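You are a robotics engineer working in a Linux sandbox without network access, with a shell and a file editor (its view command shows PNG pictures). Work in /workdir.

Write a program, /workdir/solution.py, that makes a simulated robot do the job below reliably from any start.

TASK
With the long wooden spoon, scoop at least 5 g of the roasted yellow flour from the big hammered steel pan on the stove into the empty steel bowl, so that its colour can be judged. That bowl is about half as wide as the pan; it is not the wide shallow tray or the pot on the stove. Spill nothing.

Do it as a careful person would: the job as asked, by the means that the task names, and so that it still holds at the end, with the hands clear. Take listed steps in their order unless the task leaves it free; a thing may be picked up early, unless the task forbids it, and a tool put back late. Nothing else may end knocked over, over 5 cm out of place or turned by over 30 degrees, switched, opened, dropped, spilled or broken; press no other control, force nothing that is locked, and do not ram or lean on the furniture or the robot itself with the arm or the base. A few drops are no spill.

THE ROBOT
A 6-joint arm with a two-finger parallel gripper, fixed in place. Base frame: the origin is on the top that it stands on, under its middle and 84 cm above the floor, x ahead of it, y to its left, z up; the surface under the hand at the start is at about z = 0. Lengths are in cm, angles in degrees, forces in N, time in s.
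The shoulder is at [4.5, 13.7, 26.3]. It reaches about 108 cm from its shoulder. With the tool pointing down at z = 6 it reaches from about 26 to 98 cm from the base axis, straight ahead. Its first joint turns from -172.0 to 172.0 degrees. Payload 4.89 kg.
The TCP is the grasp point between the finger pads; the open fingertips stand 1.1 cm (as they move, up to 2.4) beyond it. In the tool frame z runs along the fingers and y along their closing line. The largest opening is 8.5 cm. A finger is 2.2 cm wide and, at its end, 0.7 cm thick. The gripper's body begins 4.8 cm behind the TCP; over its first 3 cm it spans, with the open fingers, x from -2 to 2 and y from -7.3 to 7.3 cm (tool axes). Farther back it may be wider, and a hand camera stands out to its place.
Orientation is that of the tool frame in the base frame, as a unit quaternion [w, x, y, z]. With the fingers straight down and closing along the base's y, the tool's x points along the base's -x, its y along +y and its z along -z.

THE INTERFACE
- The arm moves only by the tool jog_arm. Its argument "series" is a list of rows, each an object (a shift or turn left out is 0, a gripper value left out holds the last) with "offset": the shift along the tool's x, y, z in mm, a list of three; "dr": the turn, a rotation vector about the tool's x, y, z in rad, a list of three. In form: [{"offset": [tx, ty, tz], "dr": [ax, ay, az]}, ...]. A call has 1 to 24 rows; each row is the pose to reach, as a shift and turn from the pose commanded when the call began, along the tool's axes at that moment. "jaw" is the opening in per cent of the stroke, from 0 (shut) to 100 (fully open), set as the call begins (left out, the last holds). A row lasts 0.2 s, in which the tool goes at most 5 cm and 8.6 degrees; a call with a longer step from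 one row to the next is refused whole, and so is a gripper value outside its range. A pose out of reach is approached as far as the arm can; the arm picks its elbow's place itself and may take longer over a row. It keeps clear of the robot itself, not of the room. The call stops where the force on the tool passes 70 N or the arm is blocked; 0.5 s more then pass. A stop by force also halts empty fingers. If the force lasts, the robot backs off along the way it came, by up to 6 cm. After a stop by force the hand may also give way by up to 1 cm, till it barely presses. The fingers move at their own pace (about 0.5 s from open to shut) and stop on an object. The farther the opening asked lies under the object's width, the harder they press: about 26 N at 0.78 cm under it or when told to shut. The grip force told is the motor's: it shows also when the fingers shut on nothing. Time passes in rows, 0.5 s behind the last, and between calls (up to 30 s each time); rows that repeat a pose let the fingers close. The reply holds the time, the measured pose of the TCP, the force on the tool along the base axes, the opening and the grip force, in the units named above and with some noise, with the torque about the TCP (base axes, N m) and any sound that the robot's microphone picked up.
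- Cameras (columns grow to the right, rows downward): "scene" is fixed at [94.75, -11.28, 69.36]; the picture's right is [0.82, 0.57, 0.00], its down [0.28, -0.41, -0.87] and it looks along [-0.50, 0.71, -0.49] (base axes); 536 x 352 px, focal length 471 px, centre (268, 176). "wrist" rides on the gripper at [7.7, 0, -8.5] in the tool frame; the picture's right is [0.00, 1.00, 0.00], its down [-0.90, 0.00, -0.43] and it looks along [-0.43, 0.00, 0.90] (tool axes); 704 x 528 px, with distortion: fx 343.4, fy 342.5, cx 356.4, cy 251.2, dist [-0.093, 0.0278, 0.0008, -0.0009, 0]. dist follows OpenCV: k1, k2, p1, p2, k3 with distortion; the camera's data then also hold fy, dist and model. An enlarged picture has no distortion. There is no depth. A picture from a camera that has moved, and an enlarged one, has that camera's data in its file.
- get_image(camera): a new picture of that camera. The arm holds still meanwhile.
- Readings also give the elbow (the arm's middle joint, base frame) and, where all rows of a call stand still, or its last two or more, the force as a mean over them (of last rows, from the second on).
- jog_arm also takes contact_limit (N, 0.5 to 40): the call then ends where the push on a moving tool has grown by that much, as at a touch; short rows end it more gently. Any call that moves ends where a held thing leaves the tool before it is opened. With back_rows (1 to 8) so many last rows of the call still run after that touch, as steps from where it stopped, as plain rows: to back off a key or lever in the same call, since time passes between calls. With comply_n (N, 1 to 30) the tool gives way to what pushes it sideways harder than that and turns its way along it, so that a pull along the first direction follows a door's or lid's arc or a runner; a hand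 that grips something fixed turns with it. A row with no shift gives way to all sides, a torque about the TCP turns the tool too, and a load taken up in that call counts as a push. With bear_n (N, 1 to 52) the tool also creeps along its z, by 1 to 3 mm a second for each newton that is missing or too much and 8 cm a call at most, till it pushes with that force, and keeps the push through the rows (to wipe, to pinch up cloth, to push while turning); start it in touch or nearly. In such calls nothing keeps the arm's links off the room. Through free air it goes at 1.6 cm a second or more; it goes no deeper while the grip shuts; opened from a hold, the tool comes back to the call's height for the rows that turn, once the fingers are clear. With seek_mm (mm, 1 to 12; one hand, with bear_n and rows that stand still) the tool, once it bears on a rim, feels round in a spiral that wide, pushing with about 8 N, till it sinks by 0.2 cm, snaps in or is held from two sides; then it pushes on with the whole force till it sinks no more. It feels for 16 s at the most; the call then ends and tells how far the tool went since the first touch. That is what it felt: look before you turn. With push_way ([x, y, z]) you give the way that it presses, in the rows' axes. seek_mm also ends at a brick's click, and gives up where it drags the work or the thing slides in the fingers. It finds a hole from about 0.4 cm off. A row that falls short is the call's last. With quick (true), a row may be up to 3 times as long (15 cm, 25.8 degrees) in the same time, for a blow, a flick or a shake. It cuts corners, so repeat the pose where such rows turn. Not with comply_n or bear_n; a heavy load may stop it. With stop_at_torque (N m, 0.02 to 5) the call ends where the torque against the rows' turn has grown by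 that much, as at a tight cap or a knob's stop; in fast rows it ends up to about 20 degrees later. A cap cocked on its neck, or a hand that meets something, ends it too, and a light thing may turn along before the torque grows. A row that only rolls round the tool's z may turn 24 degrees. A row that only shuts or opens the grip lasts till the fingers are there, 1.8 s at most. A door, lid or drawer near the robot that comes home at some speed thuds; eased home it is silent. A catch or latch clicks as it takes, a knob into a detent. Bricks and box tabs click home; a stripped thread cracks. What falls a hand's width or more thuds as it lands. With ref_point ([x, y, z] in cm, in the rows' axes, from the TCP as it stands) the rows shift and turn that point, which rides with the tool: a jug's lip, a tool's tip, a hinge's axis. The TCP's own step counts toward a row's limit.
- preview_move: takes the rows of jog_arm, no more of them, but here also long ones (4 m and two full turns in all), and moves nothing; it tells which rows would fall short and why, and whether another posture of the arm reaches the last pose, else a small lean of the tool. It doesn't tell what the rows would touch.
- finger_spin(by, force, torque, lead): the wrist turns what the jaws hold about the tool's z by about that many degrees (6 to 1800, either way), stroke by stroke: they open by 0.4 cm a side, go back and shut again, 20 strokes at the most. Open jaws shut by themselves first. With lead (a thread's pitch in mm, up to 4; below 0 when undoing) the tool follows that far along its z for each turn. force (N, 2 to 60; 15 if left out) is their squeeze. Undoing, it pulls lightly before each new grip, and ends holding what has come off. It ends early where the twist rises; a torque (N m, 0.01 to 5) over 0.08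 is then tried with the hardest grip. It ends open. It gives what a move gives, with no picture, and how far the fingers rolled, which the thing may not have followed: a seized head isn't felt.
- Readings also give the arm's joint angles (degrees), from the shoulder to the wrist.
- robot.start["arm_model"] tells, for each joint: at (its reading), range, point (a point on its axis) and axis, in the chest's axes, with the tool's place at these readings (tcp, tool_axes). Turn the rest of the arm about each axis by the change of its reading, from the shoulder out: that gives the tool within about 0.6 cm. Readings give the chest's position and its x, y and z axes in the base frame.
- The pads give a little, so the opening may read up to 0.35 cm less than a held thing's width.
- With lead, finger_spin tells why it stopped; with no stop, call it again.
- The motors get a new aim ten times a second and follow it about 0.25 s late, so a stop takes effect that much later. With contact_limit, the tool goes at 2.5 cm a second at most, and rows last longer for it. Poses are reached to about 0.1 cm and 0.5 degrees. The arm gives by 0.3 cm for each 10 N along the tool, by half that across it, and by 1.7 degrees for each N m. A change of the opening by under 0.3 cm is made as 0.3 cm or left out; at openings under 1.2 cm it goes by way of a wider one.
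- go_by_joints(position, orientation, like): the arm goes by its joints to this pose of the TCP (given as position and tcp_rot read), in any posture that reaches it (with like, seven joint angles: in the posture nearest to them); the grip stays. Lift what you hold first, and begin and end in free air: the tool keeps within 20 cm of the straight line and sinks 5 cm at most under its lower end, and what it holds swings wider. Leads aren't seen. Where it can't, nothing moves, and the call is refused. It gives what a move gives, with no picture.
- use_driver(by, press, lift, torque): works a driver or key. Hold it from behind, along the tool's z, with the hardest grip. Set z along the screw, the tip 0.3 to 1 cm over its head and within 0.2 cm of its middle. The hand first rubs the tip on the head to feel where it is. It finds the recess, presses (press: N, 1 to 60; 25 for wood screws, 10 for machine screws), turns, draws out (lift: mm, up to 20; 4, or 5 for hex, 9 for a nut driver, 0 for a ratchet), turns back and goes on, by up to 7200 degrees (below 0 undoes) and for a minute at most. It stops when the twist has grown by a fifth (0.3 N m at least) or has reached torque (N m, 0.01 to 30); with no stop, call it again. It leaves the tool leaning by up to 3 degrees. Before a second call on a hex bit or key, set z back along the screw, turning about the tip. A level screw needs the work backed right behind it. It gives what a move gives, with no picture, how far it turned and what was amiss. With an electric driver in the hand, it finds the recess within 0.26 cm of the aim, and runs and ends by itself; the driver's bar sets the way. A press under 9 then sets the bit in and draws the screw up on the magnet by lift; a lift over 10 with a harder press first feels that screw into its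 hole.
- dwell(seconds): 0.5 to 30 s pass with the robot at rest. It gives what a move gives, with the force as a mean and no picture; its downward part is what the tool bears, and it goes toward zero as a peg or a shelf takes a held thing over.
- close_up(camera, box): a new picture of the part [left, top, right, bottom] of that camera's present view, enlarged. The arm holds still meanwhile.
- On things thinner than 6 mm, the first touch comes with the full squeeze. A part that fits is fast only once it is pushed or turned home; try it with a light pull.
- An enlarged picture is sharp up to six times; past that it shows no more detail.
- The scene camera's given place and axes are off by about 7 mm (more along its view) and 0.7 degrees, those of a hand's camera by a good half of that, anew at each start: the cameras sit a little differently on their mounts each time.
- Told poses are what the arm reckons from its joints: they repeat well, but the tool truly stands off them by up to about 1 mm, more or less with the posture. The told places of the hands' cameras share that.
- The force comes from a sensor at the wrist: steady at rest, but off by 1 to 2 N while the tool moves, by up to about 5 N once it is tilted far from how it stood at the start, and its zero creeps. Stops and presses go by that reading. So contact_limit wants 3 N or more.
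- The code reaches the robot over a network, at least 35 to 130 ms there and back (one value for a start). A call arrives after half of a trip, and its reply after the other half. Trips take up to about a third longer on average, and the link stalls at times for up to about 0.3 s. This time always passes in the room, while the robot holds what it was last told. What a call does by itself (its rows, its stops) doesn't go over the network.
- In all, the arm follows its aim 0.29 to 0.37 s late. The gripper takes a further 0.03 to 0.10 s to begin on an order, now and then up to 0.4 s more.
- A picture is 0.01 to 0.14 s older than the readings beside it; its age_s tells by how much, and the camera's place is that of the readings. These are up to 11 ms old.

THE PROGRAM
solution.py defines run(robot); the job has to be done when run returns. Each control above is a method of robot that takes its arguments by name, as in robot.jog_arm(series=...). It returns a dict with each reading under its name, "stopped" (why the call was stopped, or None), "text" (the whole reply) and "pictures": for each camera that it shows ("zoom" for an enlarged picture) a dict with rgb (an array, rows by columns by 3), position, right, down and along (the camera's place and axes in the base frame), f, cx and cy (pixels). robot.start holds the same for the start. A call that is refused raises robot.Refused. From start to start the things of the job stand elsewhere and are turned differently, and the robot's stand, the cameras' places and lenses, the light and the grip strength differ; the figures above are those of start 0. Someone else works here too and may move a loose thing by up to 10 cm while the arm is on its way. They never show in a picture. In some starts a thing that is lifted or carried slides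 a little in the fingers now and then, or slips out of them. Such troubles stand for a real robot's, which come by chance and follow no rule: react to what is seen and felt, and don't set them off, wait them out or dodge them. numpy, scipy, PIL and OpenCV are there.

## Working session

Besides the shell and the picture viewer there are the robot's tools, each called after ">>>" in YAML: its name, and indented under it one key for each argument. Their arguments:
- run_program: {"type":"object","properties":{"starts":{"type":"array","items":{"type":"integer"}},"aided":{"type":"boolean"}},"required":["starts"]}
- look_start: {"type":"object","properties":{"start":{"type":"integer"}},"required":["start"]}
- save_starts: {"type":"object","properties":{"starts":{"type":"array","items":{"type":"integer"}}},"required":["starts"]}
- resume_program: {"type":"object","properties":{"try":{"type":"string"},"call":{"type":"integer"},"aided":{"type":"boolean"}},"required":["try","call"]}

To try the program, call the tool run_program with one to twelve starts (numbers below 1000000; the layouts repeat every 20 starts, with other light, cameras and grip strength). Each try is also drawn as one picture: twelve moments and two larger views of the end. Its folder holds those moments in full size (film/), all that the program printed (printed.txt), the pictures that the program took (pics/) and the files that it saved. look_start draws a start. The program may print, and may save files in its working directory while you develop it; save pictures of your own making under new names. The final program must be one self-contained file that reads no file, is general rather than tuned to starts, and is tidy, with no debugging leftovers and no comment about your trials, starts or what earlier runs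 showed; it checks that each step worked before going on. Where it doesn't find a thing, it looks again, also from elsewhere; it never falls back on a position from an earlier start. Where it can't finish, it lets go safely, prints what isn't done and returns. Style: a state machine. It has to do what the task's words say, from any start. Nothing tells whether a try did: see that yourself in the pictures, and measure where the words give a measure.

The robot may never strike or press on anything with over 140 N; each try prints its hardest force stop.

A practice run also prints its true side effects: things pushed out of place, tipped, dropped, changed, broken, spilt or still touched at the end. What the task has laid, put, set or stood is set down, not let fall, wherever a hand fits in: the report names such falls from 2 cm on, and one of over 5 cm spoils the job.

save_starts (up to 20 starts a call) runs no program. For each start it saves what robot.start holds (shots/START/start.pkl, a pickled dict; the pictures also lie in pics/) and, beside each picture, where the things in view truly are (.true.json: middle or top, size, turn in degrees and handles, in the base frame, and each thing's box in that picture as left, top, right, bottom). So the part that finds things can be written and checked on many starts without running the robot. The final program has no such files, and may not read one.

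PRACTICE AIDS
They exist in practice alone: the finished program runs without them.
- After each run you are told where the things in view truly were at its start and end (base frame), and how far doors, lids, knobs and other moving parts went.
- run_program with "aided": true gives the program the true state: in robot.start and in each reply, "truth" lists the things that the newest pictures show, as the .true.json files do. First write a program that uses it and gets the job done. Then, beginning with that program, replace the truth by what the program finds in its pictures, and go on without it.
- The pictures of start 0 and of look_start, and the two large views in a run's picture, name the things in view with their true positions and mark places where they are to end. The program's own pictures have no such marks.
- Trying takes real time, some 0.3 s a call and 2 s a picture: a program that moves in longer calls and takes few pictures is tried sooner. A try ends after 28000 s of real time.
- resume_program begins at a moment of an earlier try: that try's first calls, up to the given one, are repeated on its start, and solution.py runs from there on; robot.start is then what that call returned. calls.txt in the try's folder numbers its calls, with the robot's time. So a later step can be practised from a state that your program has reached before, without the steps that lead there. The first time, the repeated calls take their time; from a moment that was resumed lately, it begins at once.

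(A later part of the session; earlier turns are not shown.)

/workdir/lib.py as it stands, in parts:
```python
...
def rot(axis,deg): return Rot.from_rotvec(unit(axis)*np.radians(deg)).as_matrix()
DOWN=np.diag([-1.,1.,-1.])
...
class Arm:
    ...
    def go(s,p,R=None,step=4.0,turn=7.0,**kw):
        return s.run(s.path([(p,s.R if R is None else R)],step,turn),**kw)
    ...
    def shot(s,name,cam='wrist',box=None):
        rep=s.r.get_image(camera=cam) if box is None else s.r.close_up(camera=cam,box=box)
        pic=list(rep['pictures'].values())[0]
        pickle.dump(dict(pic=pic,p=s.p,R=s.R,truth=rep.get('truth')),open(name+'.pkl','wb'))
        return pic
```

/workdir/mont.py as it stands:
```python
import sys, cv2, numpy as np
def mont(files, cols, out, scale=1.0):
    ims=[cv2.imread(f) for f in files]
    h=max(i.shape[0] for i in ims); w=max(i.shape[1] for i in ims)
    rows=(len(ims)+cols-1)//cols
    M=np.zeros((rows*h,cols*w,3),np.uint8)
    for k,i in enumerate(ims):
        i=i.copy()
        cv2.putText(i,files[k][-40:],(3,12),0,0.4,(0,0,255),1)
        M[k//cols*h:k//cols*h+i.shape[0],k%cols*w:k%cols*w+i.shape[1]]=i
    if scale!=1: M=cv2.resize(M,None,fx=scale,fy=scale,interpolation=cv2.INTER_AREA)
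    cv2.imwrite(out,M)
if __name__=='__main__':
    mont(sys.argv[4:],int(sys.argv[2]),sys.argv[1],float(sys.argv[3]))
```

>>> run_program:
  starts: [0]
  aided: true

```text
start 0: the program ran to its end; ended at 16 s after 18 calls; force stops 0; side effects: none; picture: runs/002_start0/film.png
truly, at the start (base frame, cm): wooden spoon middle [72.8, 48.3, 18.8], turned -26.0 degrees; hammered steel kadhai pan middle [65.0, 55.0, 16.1], turned 0.0 degrees; large steel bowl middle [35.0, 46.0, 3.0], turned 0.0 degrees; steel almond bowl middle [41.5, 21.5, 2.0], turned 0.0 degrees; pot tongs handle middle [64.1, 31.0, 1.3], turned to -6.0 degrees (shut -6.0, open 35.0); steel pot tongs middle [62.8, 28.6, 1.6], turned -119.0 degrees; steel cashew bowl middle [30.5, 22.0, 2.0], turned 0.0 degrees
truly, at the end (base frame, cm): wooden spoon middle [72.8, 48.3, 18.8], turned -26.0 degrees; hammered steel kadhai pan middle [65.0, 55.0, 16.1], turned 0.0 degrees; large steel bowl middle [35.0, 46.0, 3.0], turned 0.0 degrees; left brass burner middle [64.7, 54.2, 10.3], turned 0.0 degrees; black pan support middle [64.7, 54.2, 10.3], turned 36.0 degrees; steel almond bowl middle [41.5, 21.5, 2.0], turned 0.0 degrees; steel cashew bowl middle [30.5, 22.0, 2.0], turned 0.0 degrees; dial middle [32.0, 77.0, 4.8], turned to 0.0 degrees (shut 0.0, open 355.0); pot tongs handle middle [64.1, 31.0, 1.3], turned to -6.0 degrees (shut -6.0, open 35.0); steel pot tongs middle [62.8, 28.6, 1.6], turned -119.0 degrees; steel raisin bowl middle [19.5, 21.0, 2.0], turned 0.0 degrees; kitchen timer middle [32.0, 77.0, 1.7], turned -12.0 degrees
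truly, parts that move: pot tongs handle turns from -6 (shut) to 35 (open) degrees: -6 at the start, -6 to -6 on the way, -6 at the end; left gas knob turns from 0 (shut) to 180 (open) degrees: -0 at the start, -0 to -0 on the way, -0 at the end; middle gas knob turns from 0 (shut) to 180 (open) degrees: -0 at the start, -0 to -0 on the way, -0 at the end; dial turns from 0 (shut) to 355 (open) degrees: 0 at the start, 0 to 0 on the way, 0 at the end
, 0.0001, 0.0], [-0.0001, 1.0, 0.0], [0.0, 0.0, 1.0]]
[71.31487284 52.         45.01308186] time_s: 5.0
position: [63.6, 52.01, 44.2]
tcp_rot: [-0.078, 0.0, 0.997, 0.002]
contact_force: [-0.3, 0.1, 0.3]
ft_torque: [-0.03, -0.06, 0.0]
gripper_width: 8.51
grip_force: 0.1
joint angles: [30.6, 57.2, 0.0, 2.0, 51.5, 85.3, 30.3]
elbow: [36.39, 18.81, 49.4]
out of reach, approached as far as the arm can: row 2 (row 2: joint 3 at its end (1 is at the shoulder); short by 1.8 cm and 4.0 degrees)
joints allow a turn about the tool's z of: [140.0, -200.0]
chest position: [-0.0, 0.02, 26.3]
chest axes: [[1.0, -0.0001, 0.0], [0.0001, 1.0, 0.0], [0.0, 0.0, 1.0]]
[62.30392116 53.         33.32912765] time_s: 6.5
position: [62.27, 52.97, 33.34]
tcp_rot: [-0.135, 0.0, 0.991, -0.002]
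contact_force: [-0.3, -0.2, 1.2]
ft_torque: [0.02, -0.1, -0.02]
gripper_width: 8.51
grip_force: 0.0
joint angles: [30.8, 49.9, 0.0, 32.2, 68.6, 82.3, 29.8]
elbow: [33.59, 17.3, 53.7]
joints allow a turn about the tool's z of: [140.0, -200.0]
chest position: [-0.0, 0.02, 26.3]
chest axes: [[1.0, 0.0, 0.0], [0.0, 1.0, 0.0], [0.0, 0.0, 1.0]]
[59.17934087 48.11447508 32.38800053] time_s: 9.4
position: [59.17, 48.06, 32.39]
tcp_rot: [0.033, -0.5, 0.865, 0.022]
contact_force: [0.8, 0.1, 0.3]
ft_torque: [-0.02, 0.12, 0.0]
gripper_width: 8.51
grip_force: 0.0
joint angles: [30.5, 28.4, 0.0, 73.1, 105.4, 87.5, -29.5]
elbow: [23.1, 10.9, 63.68]
joints allow a turn about the tool's z of: [200.0, -140.0]
chest position: [-0.0, 0.02, 26.3]
chest axes: [[1.0, 0.0, 0.0], [0.0, 1.0, 0.0], [0.0, 0.0, 1.0]]
[54.44890731 56.68291399 31.15942535] time_s: 13.1
position: [54.48, 56.76, 31.1]
tcp_rot: [0.124, 0.225, 0.966, -0.028]
contact_force: [1.0, -0.1, 0.1]
ft_torque: [0.02, 0.12, 0.0]
gripper_width: 8.51
grip_force: 0.1
joint angles: [43.6, 33.9, 0.0, 67.8, 107.0, 103.6, 69.1]
elbow: [22.71, 16.9, 61.61]
joints allow a turn about the tool's z of: [100.0, -240.0]
chest position: [-0.0, 0.02, 26.3]
chest axes: [[1.0, 0.0, 0.0], [0.0, 1.0, 0.0], [0.0, 0.0, 1.0]]
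[38.31295359 46.         29.01308248] time_s: 15.5
position: [38.29, 45.92, 29.1]
tcp_rot: [-0.219, 0.001, 0.976, 0.0]
contact_force: [-0.4, -0.9, 1.8]
ft_torque: [0.11, -0.13, -0.07]
gripper_width: 8.51
grip_force: 0.1
joint angles: [34.7, 19.9, 0.0, 87.5, 86.2, 75.8, 32.2]
elbow: [17.51, 8.81, 66.29]
joints allow a turn about the tool's z of: [140.0, -200.0]
chest position: [-0.0, 0.02, 26.3]
chest axes: [[1.0, 0.0, 0.0], [0.0, 1.0, 0.0], [0.0, 0.0, 1.0]]
```

```bash
cd /workdir; ls -R runs/002_start0 | head -80; cat runs/002_start0/calls.txt | cut -c1-200; head -c 4000 runs/002_start0/printed.txt
```

```text
runs/002_start0:
calls.txt
film
film.png
pics
printed.txt
s0.pkl
s1.pkl
solution.py
w0.pkl
w1.pkl
w2.pkl
w3.pkl
w4.pkl
w5.pkl
z2.pkl
z3.pkl
z4.pkl

runs/002_start0/film:
00_0s.png
01_0s.png
02_5s.png
03_5s.png
04_5s.png
05_5s.png
06_13s.png
07_13s.png
08_13s.png
09_13s.png
10_16s.png
11_16s.png

runs/002_start0/pics:
000_scene.json
000_scene.png
000_wrist.json
000_wrist.png
003_wrist.json
003_wrist.png
006_wrist.json
006_wrist.png
008_wrist.json
008_wrist.png
009_zoom.json
009_zoom.png
011_wrist.json
011_wrist.png
012_zoom.json
012_zoom.png
015_wrist.json
015_wrist.png
016_zoom.json
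016_zoom.png
018_wrist.json
018_wrist.png
019_zoom.json
019_zoom.png
020_zoom.json
020_zoom.png
1 1.1 s jog_arm
2 3.7 s jog_arm
3 3.8 s get_image
4 5.0 s jog_arm
5 5.2 s get_image
6 6.5 s jog_arm
7 6.7 s get_image
8 6.8 s close_up
9 9.4 s jog_arm
10 9.6 s get_image
11 9.7 s close_up
12 13.1 s jog_arm
13 13.2 s get_image
14 13.4 s close_up
15 15.5 s jog_arm
16 15.6 s get_image
17 15.8 s close_up
18 15.9 s close_up
[{'name': 'wooden spoon', 'centre': [72.8, 48.3, 18.8], 'size': [33.2, 6.2, 1.2], 'yaw': -26.0, 'tilt': 22, 'foot_top_z': [11.8, 25.8]}, {'name': 'hammered steel kadhai pan', 'centre': [65.0, 55.0, 16.1], 'size': [28.0, 28.0, 8.0], 'yaw': 0.0, 'tilt': 0, 'foot_top_z': [12.1, 20.1]}, {'name': 'large steel bowl', 'centre': [35.0, 46.0, 3.0], 'size': [15.0, 14.6, 6.0], 'yaw': 0.0, 'tilt': 0, 'foot_top_z': [0.0, 6.0]}, {'name': 'steel almond bowl', 'centre': [41.5, 21.5, 2.0], 'size': [8.6, 8.4, 4.0], 'yaw': 0.0, 'tilt': 0, 'foot_top_z': [0.0, 4.0]}, {'name': 'pot tongs handle', 'centre': [64.1, 31.0, 1.3], 'handles': [[59.4, 22.6, 1.4]], 'moves': 'turns', 'axis': [-0.88, 0.48, 0.0], 'pivot': [65.3, 33.1, 1.3], 'now': -6.0, 'shut_open': [-6.0, 35.0]}, {'name': 'steel pot tongs', 'centre': [62.8, 28.6, 1.6], 'size': [24.3, 5.0, 3.6], 'yaw': -119.0, 'tilt': 1, 'foot_top_z': [-0.3, 3.6]}, {'name': 'steel cashew bowl', 'centre': [30.5, 22.0, 2.0], 'size': [8.6, 8.4, 4.0], 'yaw': 0.0, 'tilt': 0, 'foot_top_z': [0.0, 4.0]}]
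time_s: 1.1
position: [54.11, 18.81, 42.67]
tcp_rot: [0.001, 0.0, 1.0, 0.0]
contact_force: [0.4, 0.0, -0.5]
ft_torque: [0.0, 0.05, -0.01]
gripper_width: 8.51
grip_force: 0.1
joint angles: [6.3, 0.9, 0.0, 91.9, 92.9, 90.0, 6.3]
elbow: [6.61, 0.8, 68.79]
joints allow a turn about the tool's z of: [160.0, -180.0]
chest position: [-0.0, 0.02, 26.3]
chest axes: [[1.0, 0.0, 0.0], [0.0, 1.0, 0.0], [0.0, 0.0, 1.0]] dict_keys(['stopped', 'text', 'time_s', 'position', 'tcp_rot', 'contact_force', 'ft_torque', 'gripper_width', 'grip_force', 'joint angles', 'elbow', "joints allow a turn about the tool's z of", 'chest position', 'chest axes', 'truth', 'pictures']) dict_keys([])
[59.36252395 52.         43.80869972] time_s: 3.7
position: [59.26, 52.02, 43.76]
tcp_rot: [0.0, 0.0, 1.0, -0.002]
contact_force: [-0.6, -0.2, 0.5]
ft_torque: [0.03, -0.09, -0.01]
gripper_width: 8.51
grip_force: 0.0
joint angles: [34.0, 35.6, 0.0, 43.9, 79.4, 90.1, 34.0]
elbow: [26.09, 14.4, 60.9]
joints allow a turn about the tool's z of: [140.0, -210.0]
chest position: [-0.0, 0.02, 26.3]
chest axes: [[1.0, 0.0001, 0.0], [-0.0001, 1.0, 0.0], [0.0, 0.0, 1.0]]
[71.31487284 52.         45.01308186] time_s: 5.0
position: [63.6, 52.01, 44.2]
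tcp_rot: [-0.078, 0.0, 0.997, 0.002]
contact_force: [-0.3, 0.1, 0.3]
ft_torque: [-0.03, -0.06, 0.0]
gripper_width: 8.51
grip_force: 0.1
joint angles: [30.6, 57.2, 0.0, 2.0, 51.5, 85.3, 30.3]
elbow: [36.39, 18.81, 49.4]
out of reach, approached as far as the arm can: row 2 (row 2: joint 3 at its end (1 is at the shoulder); short by 1.8 cm and 4.0 degrees)
joints allow a turn about the tool's z of: [140.0, -200.0]
chest position: [-0.0, 0.02, 26.3]
chest axes: [[1.0, -0.0001, 0.0], [0.0001, 1.0, 0.0], [0.0, 0.0, 1.0]]
[62.30392116 53.         33.32912765] time_s: 6.5
position: [62.27, 52.97, 33.34]
tcp_rot: [-0.135, 0.0, 0.991, -0.002]
contact_force: [-0.3, -0.2, 1.2]
ft_torque: [0.02, -0.1, -0.02]
gripper_width: 8.51
grip_force: 0.0
joint angles: [30.8, 49.9, 0.0, 32.2, 68.6, 82.3, 29.8]
elbow: [33.59, 17.3, 53.7]
joints allow a turn about the tool's z of: [140.0, -200.0]
chest position: [-0.0, 0.02, 26.3]
chest axes: [[1.0, 0.0, 0.0], [0.0, 1.0, 0.0], [0.0, 0.0, 1.0]]
[59.17934087 48.11447508 32.38800053] time_s: 9.4
position: [59.17, 48.06, 32.39]
tcp_rot: [0.033, -0.5, 0.865, 0.022]
contact_force: [0.8, 0.1, 0.3]
ft_torque: [-0.02, 0.12, 0.0]
gripper_width: 8.51
grip_force: 0.0
joint angles: [30.5, 28.4, 0.0, 73.1, 105.4, 87.5, -29.5]
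elbow: [23.1, 10.9, 63.68]
joints allow a turn about the tool's z of: [200.0, -140.0]
chest position: [-0.0, 0.02, 26.3]
chest axes: [[1.0, 0.0, 0.0], [0.0, 1.0, 0.0], [0.0, 0.0, 1.0]]
[54.44890731 56.68291399 31.15942535] time_s: 13.1
position: [54.48, 56.76, 31.1]
tcp_rot: [0.124, 0.225, 0.966, -0.028]
contact_force: [1.0, -0.1, 0.1]
ft_torque: [0.02, 0.12, 0.0]
gripper_width: 8.51
grip_force: 0.1
joint angles: [43.6, 33.9, 0.0, 67.8, 107.0, 103.6, 69.1]
elbow: [22.71, 16.9, 61.61]
joints a
```

```bash
cd /workdir; P=runs/002_start0/pics; python3 mont.py v/a.png 2 1 $P/{003,006,008,011,015,018}_wrist.png; python3 mont.py v/b.png 2 1 $P/{009,012,016,019,020}_zoom.png; cat $P/009_zoom.json; python3 -c "
import cv2
for n in ('009','019'): print(cv2.imread('$P/'+n+'_zoom.png').shape)"
```

```text
{"position": [57.19, 52.98, 43.49], "right": [-0.0, 1.0, -0.0045], "down": [0.9848, 0.0008, 0.174], "along": [0.174, -0.0044, -0.9848], "f": 981.9, "cx": 355.7, "cy": 266.1, "age_s": 0.036}(525, 704, 3)
(352, 536, 3)
```

View /workdir/v/a.png

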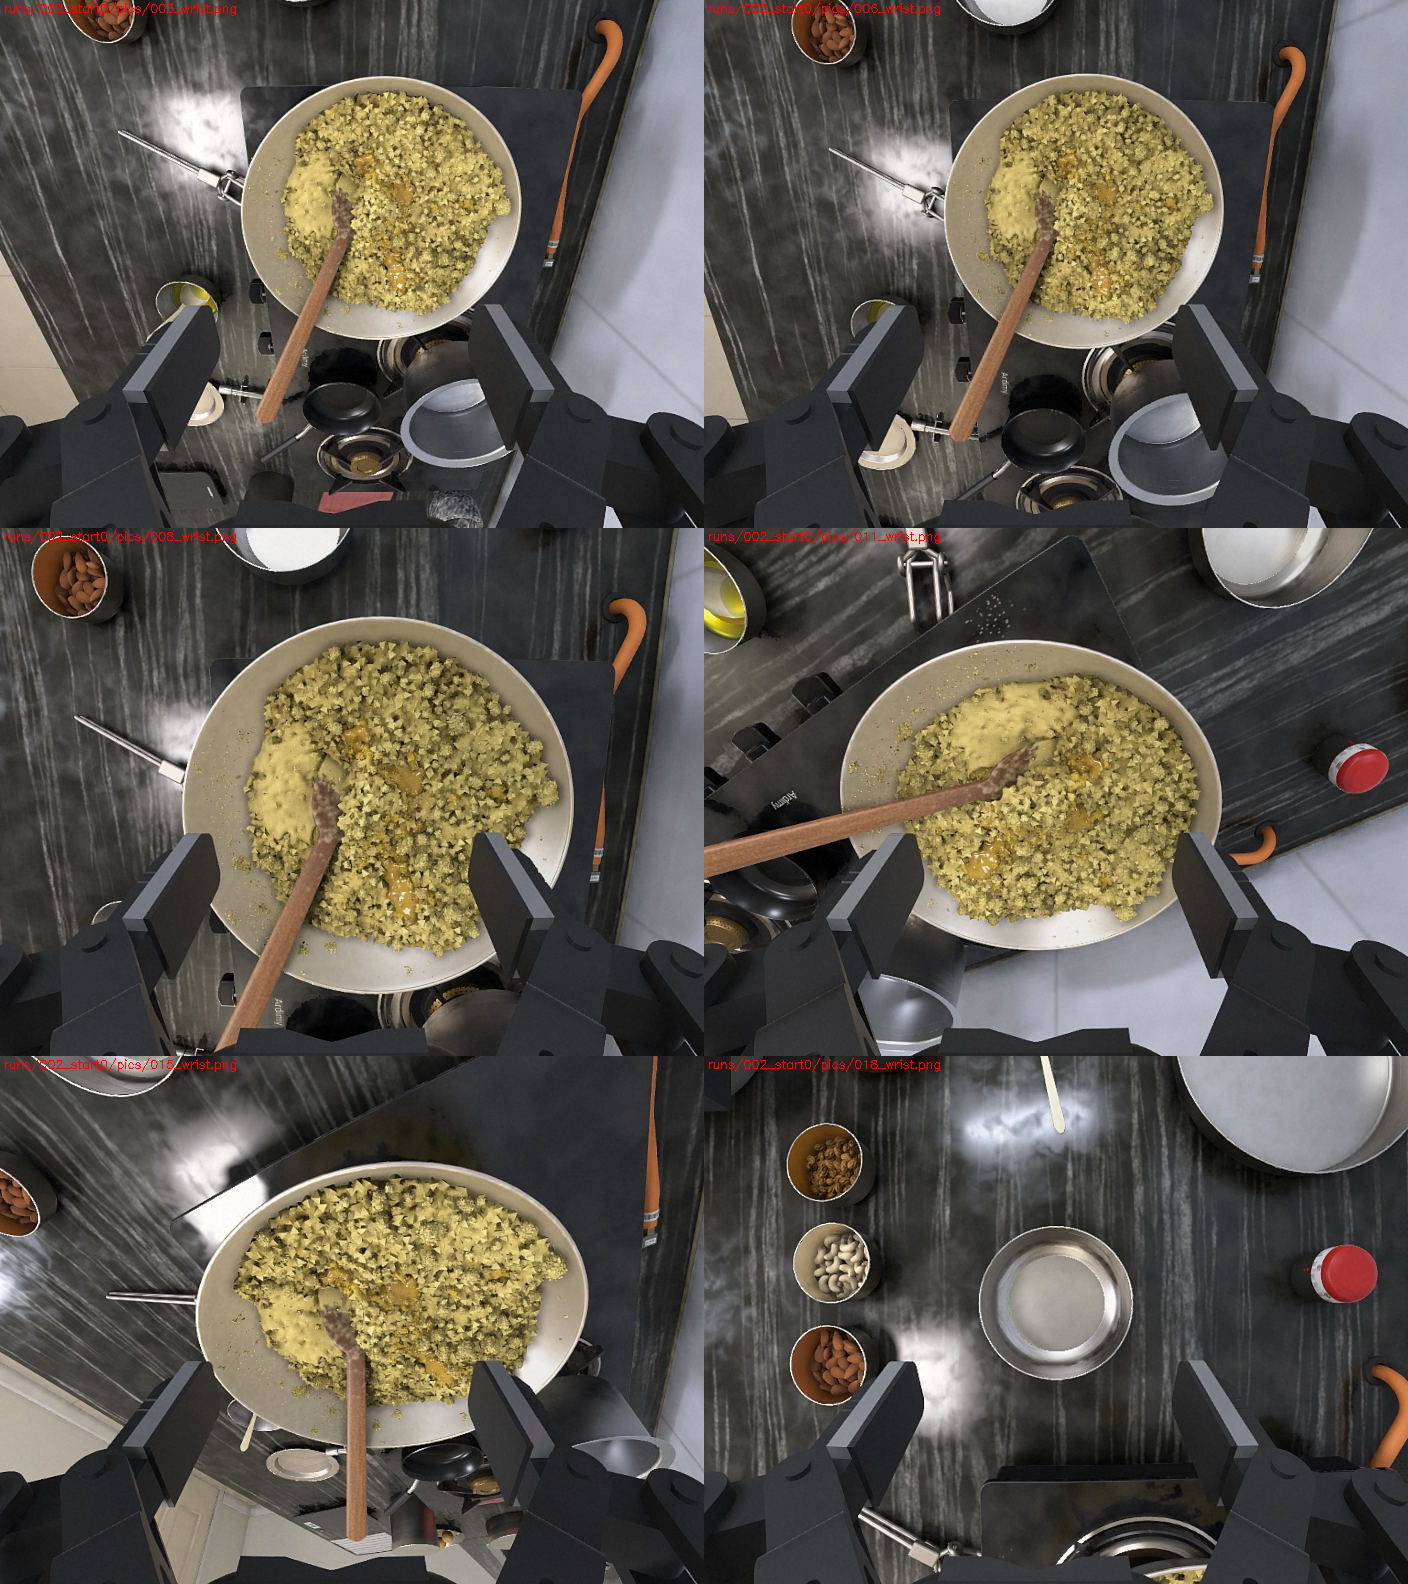

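View /workdir/v/b.png

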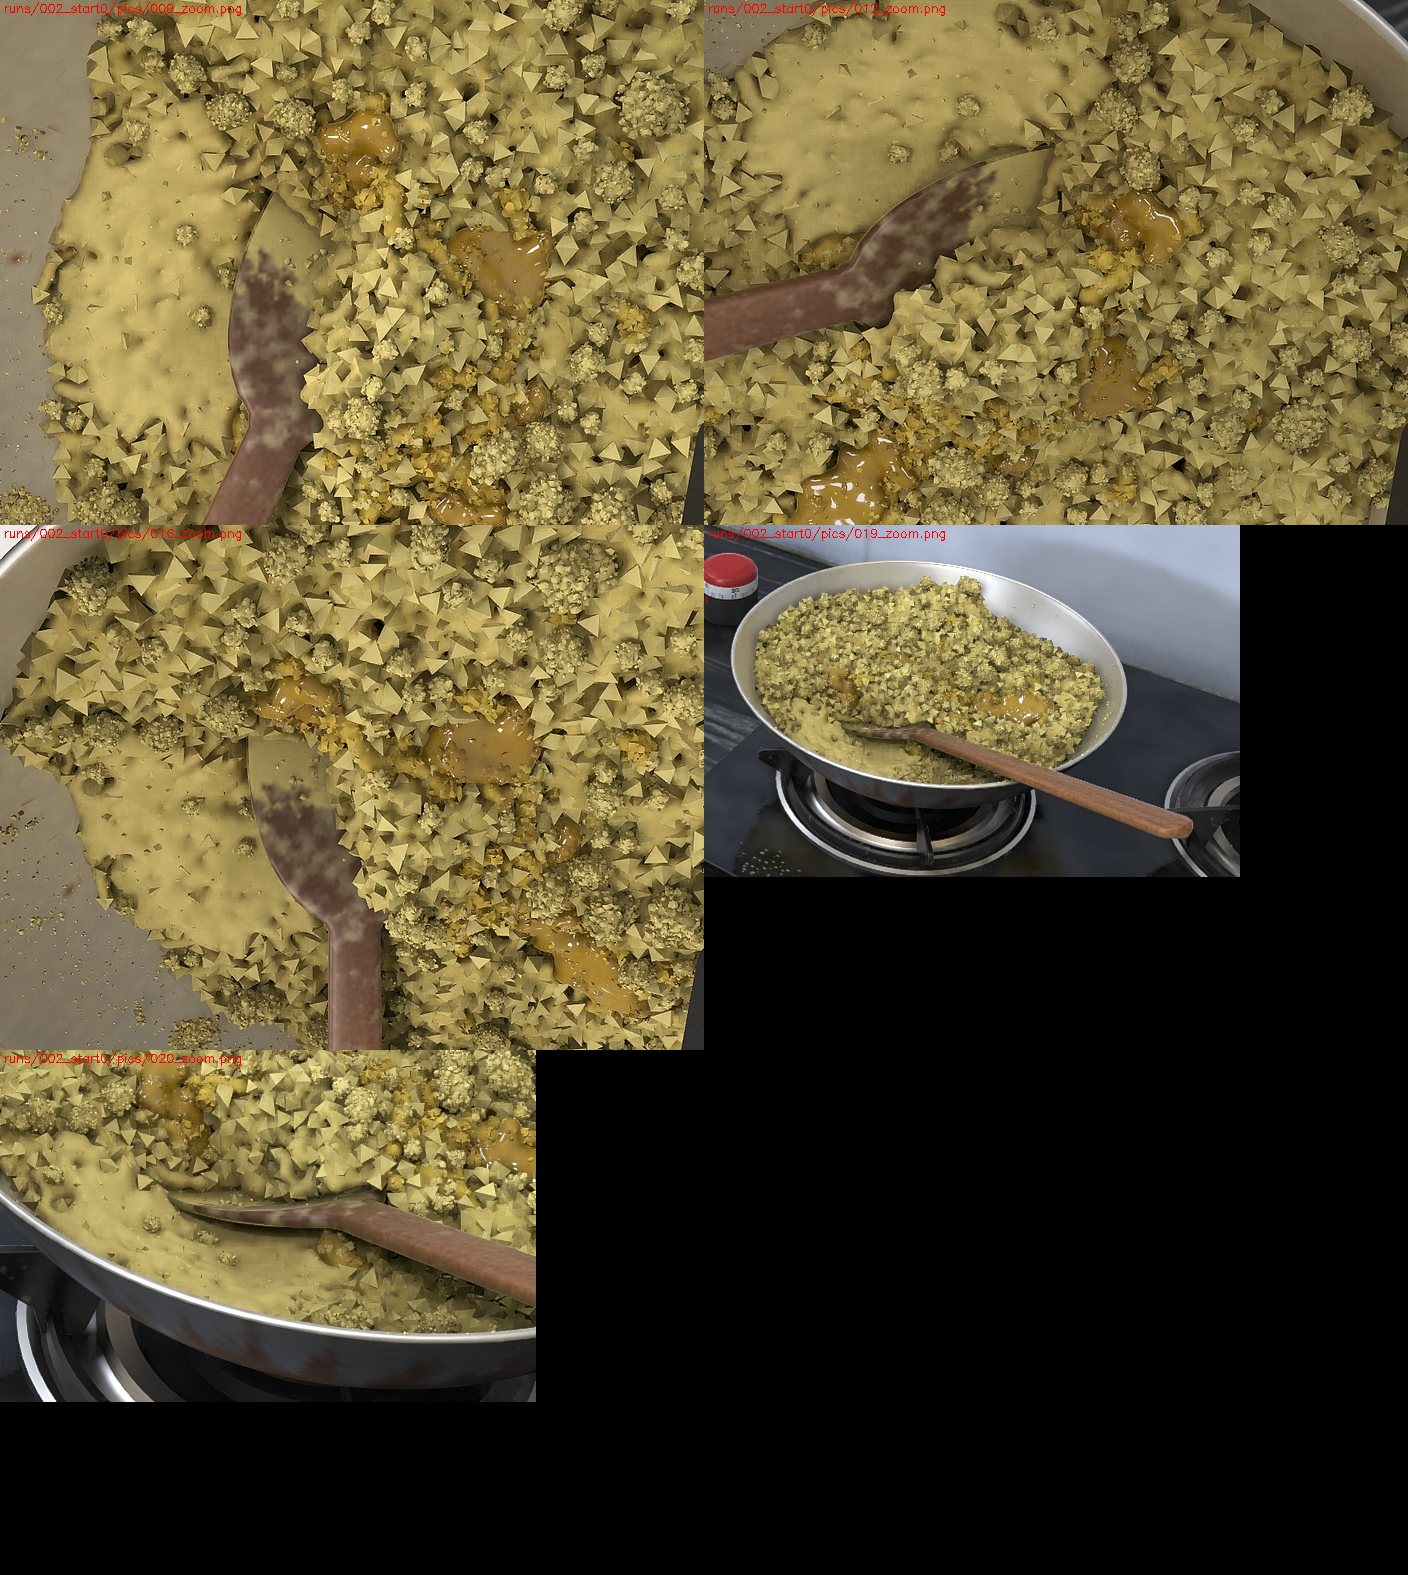

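```bash
cd /workdir; cat >> lib.py <<'E'

class Cam:
    def __init__(s,pic):
        s.rgb=np.ascontiguousarray(pic['rgb']); s.p=np.array(pic['position'],float)
        M=np.array([pic['right'],pic['down'],pic['along']],float); U,_,V=np.linalg.svd(M); s.M=U@V
        s.K=np.array([[pic['f'],0,pic['cx']],[0,pic.get('fy',pic['f']),pic['cy']],[0,0,1.]])
        s.dist=np.array(pic.get('dist',np.zeros(5)),float)
    def px(s,P):
        c=(np.atleast_2d(P)-s.p)@s.M.T
        x,y=c[:,0]/c[:,2],c[:,1]/c[:,2]; r2=x*x+y*y; k1,k2,p1,p2,k3=s.dist
        g=1+r2*(k1+r2*(k2+r2*k3))
        xd=x*g+2*p1*x*y+p2*(r2+2*x*x); yd=y*g+p1*(r2+2*y*y)+2*p2*x*y
        return np.c_[xd*s.K[0,0]+s.K[0,2],yd*s.K[1,1]+s.K[1,2]]
    def ray(s,uv):
        n=cv2.undistortPoints(np.asarray(uv,float).reshape(-1,1,2),s.K,s.dist).reshape(-1,2)
        d=np.c_[n,np.ones(len(n))]@s.M
        return d/np.linalg.norm(d,axis=1,keepdims=True)
    def on_z(s,uv,z):
        d=s.ray(uv); return s.p+d*((z-s.p[2])/d[:,2])[:,None]
def tri(obs):
    A=np.zeros((3,3)); b=np.zeros(3)
    for c,uv in obs:
        d=c.ray(uv)[0]; M=np.eye(3)-np.outer(d,d); A+=M; b+=M@c.p
    P=np.linalg.solve(A,b)
    return P,[np.round(c.px(P)[0]-uv,1) for c,uv in obs]
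def load(f): return Cam(pickle.load(open(f,'rb'))['pic'])
E
cat > t.py <<'E'
from lib import *
D='runs/002_start0/'
w=[load(D+f'w{k}.pkl') for k in range(6)]; z={k:load(D+f'z{k}.pkl') for k in (2,3,4)}; s0=load(D+'s0.pkl'); s1=load(D+'s1.pkl')
print('end',tri([(w[0],[264,421]),(w[1],[960-704,441]),(w[4],[357,1539-1056])]))
print('neck L',tri([(z[2],[250,410]),(z[3],[852-704,265]),(z[4],[329,925-525])]))
print('tip L',tri([(z[2],[272,193]),(z[3],[1050-704,146]),(z[4],[249,738-525])]))
print('ghee',tri([(z[2],[500,270]),(z[3],[1115-704,385]),(z[4],[480,750-525])]))
print('lump',tri([(z[2],[186,235]),(z[3],[967-704,105]),(z[4],[190,805-525])]))
print('lump',tri([(z[2],[201,316]),(z[3],[898-704,153]),(z[4],[243,847-525])]))
print('lump',tri([(z[2],[655,108]),(z[3],[1350-704,105]),(z[4],[575,575-525])]))
E
python3 t.py
```

```text
end (array([86.88880095, 41.05000279, 25.25793501]), [array([0.6, 0.5]), array([-1.3, -0.9]), array([ 0.7, -0. ])])
neck L (array([66.56752106, 49.85678989, 16.21799078]), [array([ 2.3, 10.7]), array([10.5, -7.6]), array([-1.8,  2.9])])
tip L (array([60.4438737 , 50.35864324, 13.9594958 ]), [array([1.3, 9. ]), array([10.4, -7.6]), array([0.8, 3.6])])
ghee (array([62.15793555, 56.93201139, 16.46845666]), [array([1.4, 3. ]), array([ 6.3, -9.4]), array([5.5, 7.5])])
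lump (array([61.55673875, 47.84002996, 14.70731651]), [array([0.8, 7.1]), array([ 11.8, -11.4]), array([4.8, 6.3])])
lump (array([64.11512228, 48.16168632, 14.31818973]), [array([1. , 7.1]), array([ 11.4, -11.6]), array([4.1, 6.5])])
lump (array([56.22477863, 58.70694119, 14.83416281]), [array([-94.1, -49.7]), array([-33. , 200.2]), array([-117.1,  -57.4])])
```

```bash
cd /workdir; cat >> lib.py <<'E'
def frame(yaw,pitch,roll=0):
    return rot([0,0,1],yaw)@rot([0,1,0],-pitch)@rot([1,0,0],roll)
def zoom_on(a,name,P,half,cam='scene'):
    c=a.scene; u,v=c.px(P)[0]; d=np.linalg.norm(np.asarray(P)-c.p); w=half*c.K[0,0]/d; h=w*352/536
    u=np.clip(u,w,536-w); v=np.clip(v,h,352-h)
    return a.shot(name,'scene',[int(u-w),int(v-h),int(u+w),int(v+h)])
def tell(tag,rep):
    sp=[t for t in rep.get('truth',[]) if t['name']=='wooden spoon']
    print(tag,rep['time_s'],rep['position'],'F',rep['contact_force'],'T',rep['ft_torque'],'w',rep['gripper_width'],rep['grip_force'],rep['joint angles'],rep['stopped'],[ {k:v for k,v in s.items() if k not in('name','size','box')} for s in sp])
    for l in rep['text'].split('\n'):
        if l.split(':')[0] not in ('time_s','position','tcp_rot','contact_force','ft_torque','gripper_width','grip_force','joint angles','elbow','chest position','chest axes',"joints allow a turn about the tool's z of"): print('    >>',l[:300])
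E
cat > ex2.py <<'E'
def run(robot):
    a=Arm(robot); a.scene=Cam(robot.start['pictures']['scene'])
    t={t['name']:t for t in robot.start['truth']}
    c=np.array(t['wooden spoon']['centre']); S=frame(-26,22)
    g=c+S[:,0]*9.5; R=S@DOWN
    tell('pre',a.go(g+S[:,2]*10,R,jaw=60)); a.shot('pre')
    tell('at',a.go(g,R,step=2)); a.shot('at')
    tell('shut',a.run([(a.p,a.R)]*4,jaw=0)); a.shot('shut')
    head=c-S[:,0]*12
    def pose(h,yaw,pitch,roll=0):
        S=frame(yaw,pitch,roll); return np.asarray(h)+S[:,0]*21.5,S@DOWN
    k=0
    for h,pitch in [(head+[0,0,1.5],20),(head+[0,0,4],14),(head+[0,0,8],5),(head+[0,0,10],0)]:
        p,R=pose(h,-26,pitch)
        tell('lift',a.go(p,R,step=0.6,turn=2)); zoom_on(a,f'l{k}',h,10); k+=1
    a.shot('w'); tell('d',robot.dwell(seconds=1))
    print(robot.get_image(camera='scene')['truth'])
E
cat lib.py ex2.py > solution.py
```

```text
(no output)
```

>>> run_program:
  starts: [0]
  aided: true

```text
start 0: the program ran to its end; ended at 15 s after 17 calls; force stops 0; side effects: spilled 9 ml or g; wooden spoon is still touched; something was spilt; picture: runs/003_start0/film.png
truly, at the start (base frame, cm): wooden spoon middle [72.8, 48.3, 18.8], turned -26.0 degrees; hammered steel kadhai pan middle [65.0, 55.0, 16.1], turned 0.0 degrees; large steel bowl middle [35.0, 46.0, 3.0], turned 0.0 degrees; steel almond bowl middle [41.5, 21.5, 2.0], turned 0.0 degrees; pot tongs handle middle [64.1, 31.0, 1.3], turned to -6.0 degrees (shut -6.0, open 35.0); steel pot tongs middle [62.8, 28.6, 1.6], turned -119.0 degrees; steel cashew bowl middle [30.5, 22.0, 2.0], turned 0.0 degrees
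truly, at the end (base frame, cm): wooden spoon middle [73.8, 47.7, 21.6], turned -26.0 degrees; hammered steel kadhai pan middle [65.0, 55.0, 16.1], turned 0.0 degrees; large steel bowl middle [35.0, 46.0, 3.0], turned 0.0 degrees; left gas knob middle [81.7, 37.7, 4.9], turned to -0.0 degrees (shut 0.0, open 180.0); small black tempering pan middle [103.8, 45.5, 11.8], turned -52.0 degrees; black pan support middle [64.7, 54.2, 10.3], turned 36.0 degrees; middle brass burner middle [91.2, 65.7, 10.3], turned 0.0 degrees; black pan support middle [91.2, 65.7, 10.4], turned 40.0 degrees; steel pot middle [93.5, 67.7, 16.8], turned 0.0 degrees; steel ghee bowl middle [85.3, 23.9, 2.4], turned 0.0 degrees; steel ghee spoon middle [87.0, 21.1, 3.5], turned -50.0 degrees; steel pot tongs middle [62.8, 28.6, 1.6], turned -119.0 degrees; pot tongs handle middle [64.1, 31.0, 1.3], turned to -6.0 degrees (shut -6.0, open 35.0); lighter plunger middle [108.6, 25.1, 1.0], slid to -0.0 (shut 0.0, open 1.4); right brass burner middle [119.5, 54.2, 10.3], turned 0.0 degrees; black pan support middle [119.5, 54.2, 10.4], turned 48.0 degrees
truly, parts that move: pot tongs handle turns from -6 (shut) to 35 (open) degrees: -6 at the start, -6 to -6 on the way, -6 at the end; left gas knob turns from 0 (shut) to 180 (open) degrees: -0 at the start, -0 to -0 on the way, -0 at the end; middle gas knob turns from 0 (shut) to 180 (open) degrees: -0 at the start, -0 to -0 on the way, -0 at the end; right gas knob turns from 0 (shut) to 180 (open) degrees: -0 at the start, -0 to -0 on the way, -0 at the end; lighter plunger slides from 0 (shut) to 14 (open) mm: -0 at the start, -0 to -0 on the way, -0 at the end
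6.5, 90.1, 46.9] None [{'centre': [73.8, 47.7, 21.6], 'yaw': -26.0, 'tilt': 15, 'foot_top_z': [16.7, 26.4]}]
    >> mean force: [0.03, 0.56, -0.54]
[{'name': 'wooden spoon', 'centre': [73.8, 47.7, 21.6], 'size': [33.2, 6.2, 1.2], 'yaw': -26.0, 'tilt': 15, 'foot_top_z': [16.7, 26.4]}, {'name': 'hammered steel kadhai pan', 'centre': [65.0, 55.0, 16.1], 'size': [28.0, 28.0, 8.0], 'yaw': 0.0, 'tilt': 0, 'foot_top_z': [12.1, 20.1]}, {'name': 'large steel bowl', 'centre': [35.0, 46.0, 3.0], 'size': [15.0, 14.6, 6.0], 'yaw': 0.0, 'tilt': 0, 'foot_top_z': [0.0, 6.0]}, {'name': 'left gas knob', 'centre': [81.7, 37.7, 4.9], 'handles': [[81.7, 36.4, 4.9]], 'moves': 'turns', 'axis': [0.0, -1.0, 0.0], 'pivot': [81.7, 39.5, 4.9], 'now': -0.0, 'shut_open': [0.0, 180.0]}, {'name': 'small black tempering pan', 'centre': [103.8, 45.5, 11.8], 'size': [24.7, 12.9, 6.7], 'yaw': -52.0, 'tilt': 0, 'foot_top_z': [8.5, 15.2]}, {'name': 'black pan support', 'centre': [64.7, 54.2, 10.3], 'size': [22.6, 22.6, 3.5], 'yaw': 36.0, 'tilt': 0, 'foot_top_z': [8.6, 12.1]}, {'name': 'middle brass burner', 'centre': [91.2, 65.7, 10.3], 'size': [8.0, 8.0, 1.4], 'yaw': 0.0, 'tilt': 0, 'foot_top_z': [9.6, 11.0]}, {'name': 'black pan support', 'centre': [91.2, 65.7, 10.4], 'size': [22.6, 22.6, 3.5], 'yaw': 40.0, 'tilt': 0, 'foot_top_z': [8.6, 12.1]}, {'name': 'steel pot', 'centre': [93.5, 67.7, 16.8], 'size': [18.6, 18.6, 9.5], 'yaw': 0.0, 'tilt': 0, 'foot_top_z': [12.1, 21.6]}, {'name': 'steel ghee bowl', 'centre': [85.3, 23.9, 2.4], 'size': [10.6, 10.3, 4.8], 'yaw': 0.0, 'tilt': 0, 'foot_top_z': [0.0, 4.8]}, {'name': 'steel ghee spoon', 'centre': [87.0, 21.1, 3.5], 'size': [14.1, 4.7, 1.0], 'yaw': -50.0, 'tilt': 29, 'foot_top_z': [-0.4, 7.4]}, {'name': 'steel pot tongs', 'centre': [62.8, 28.6, 1.6], 'size': [24.3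, 5.0, 3.6], 'yaw': -119.0, 'tilt': 1, 'foot_top_z': [-0.3, 3.6]}, {'name': 'pot tongs handle', 'centre': [64.1, 31.0, 1.3], 'handles': [[59.4, 22.6, 1.4]], 'moves': 'turns', 'axis': [-0.88, 0.48, 0.0], 'pivot': [65.3, 33.1, 1.3], 'now': -6.0, 'shut_open': [-6.0, 35.0]}, {'name': 'lighter plunger', 'centre': [108.6, 25.1, 1.0], 'moves': 'slides', 'axis': [0.24, 0.97, -0.02], 'now': -0.0, 'shut_open': [0.0, 1.4]}, {'name': 'right brass burner', 'centre': [119.5, 54.2, 10.3], 'size': [6.8, 6.8, 1.4], 'yaw': 0.0, 'tilt': 0, 'foot_top_z': [9.6, 11.0]}, {'name': 'black pan support', 'centre': [119.5, 54.2, 10.4], 'size': [22.6, 22.6, 3.5], 'yaw': 48.0, 'tilt': 0, 'foot_top_z': [8.6, 12.1]}]
```

```bash
cd /workdir; R=runs/003_start0; head -n -1 $R/printed.txt; ls $R/pics; python3 mont.py v/a.png 2 1 $(ls $R/pics/*.png | tail -n +3)
```

```text
pre 2.7 [77.4, 46.12, 31.53] F [0.6, 0.4, -0.4] T [-0.07, 0.02, -0.02] w 5.12 0.1 [28.9, 46.6, 0.0, 48.9, 108.4, 108.0, 52.7] None [{'centre': [72.8, 48.3, 18.8], 'yaw': -26.0, 'tilt': 22, 'foot_top_z': [11.8, 25.8]}]
at 4.6 [80.73, 44.37, 22.41] F [0.6, -0.3, 0.0] T [0.04, 0.06, 0.02] w 5.12 0.0 [26.6, 52.0, 0.0, 52.9, 119.0, 107.3, 50.4] None [{'centre': [72.8, 48.3, 18.8], 'yaw': -26.0, 'tilt': 22, 'foot_top_z': [11.8, 25.8]}]
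shut 6.5 [80.7, 44.41, 22.44] F [0.4, -0.3, 0.2] T [0.03, 0.02, 0.02] w 2.21 25.9 [26.7, 52.0, 0.0, 52.9, 119.1, 107.3, 50.4] None [{'centre': [72.7, 48.3, 18.8], 'yaw': -26.0, 'tilt': 22, 'foot_top_z': [11.8, 25.8]}]
    >> mean force: [0.42, -0.23, 0.13]
lift 7.8 [80.97, 44.32, 23.1] F [-0.3, 0.6, -1.4] T [-0.16, -0.16, 0.0] w 2.21 25.2 [26.2, 52.6, 0.0, 49.9, 115.0, 106.0, 50.8] None [{'centre': [73.1, 48.2, 19.2], 'yaw': -26.0, 'tilt': 24, 'foot_top_z': [11.9, 26.5]}]
lift 9.4 [81.55, 44.03, 23.65] F [0.8, 0.2, -2.0] T [-0.14, -0.06, -0.01] w 2.16 25.8 [24.3, 54.4, 0.0, 43.6, 107.0, 100.3, 49.2] None [{'centre': [73.7, 47.8, 19.7], 'yaw': -26.0, 'tilt': 23, 'foot_top_z': [12.5, 26.8]}]
lift 11.4 [82.04, 43.79, 24.08] F [0.2, -0.6, -0.8] T [-0.01, -0.11, 0.02] w 2.16 25.8 [22.2, 59.0, 0.0, 31.8, 94.0, 93.7, 48.2] None [{'centre': [74.0, 47.7, 20.6], 'yaw': -26.0, 'tilt': 19, 'foot_top_z': [14.5, 26.7]}]
lift 13.1 [82.14, 43.7, 24.32] F [0.3, 0.0, -0.6] T [-0.08, -0.1, 0.0] w 2.16 26.0 [21.1, 62.4, 0.0, 23.9, 86.2, 90.0, 46.9] None [{'centre': [73.8, 47.7, 21.6], 'yaw': -26.0, 'tilt': 15, 'foot_top_z': [16.8, 26.4]}]
d 14.9 [82.15, 43.72, 24.32] F [0.1, 0.7, -0.5] T [-0.16, -0.11, 0.0] w 2.16 26.1 [21.1, 62.3, 0.0, 24.1, 86.5, 90.1, 46.9] None [{'centre': [73.8, 47.7, 21.6], 'yaw': -26.0, 'tilt': 15, 'foot_top_z': [16.7, 26.4]}]
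    >> mean force: [0.03, 0.56, -0.54]
000_scene.json
000_scene.png
000_wrist.json
000_wrist.png
002_wrist.json
002_wrist.png
004_wrist.json
004_wrist.png
007_wrist.json
007_wrist.png
009_zoom.json
009_zoom.png
011_zoom.json
011_zoom.png
013_zoom.json
013_zoom.png
016_zoom.json
016_zoom.png
017_wrist.json
017_wrist.png
019_scene.json
019_scene.png
```

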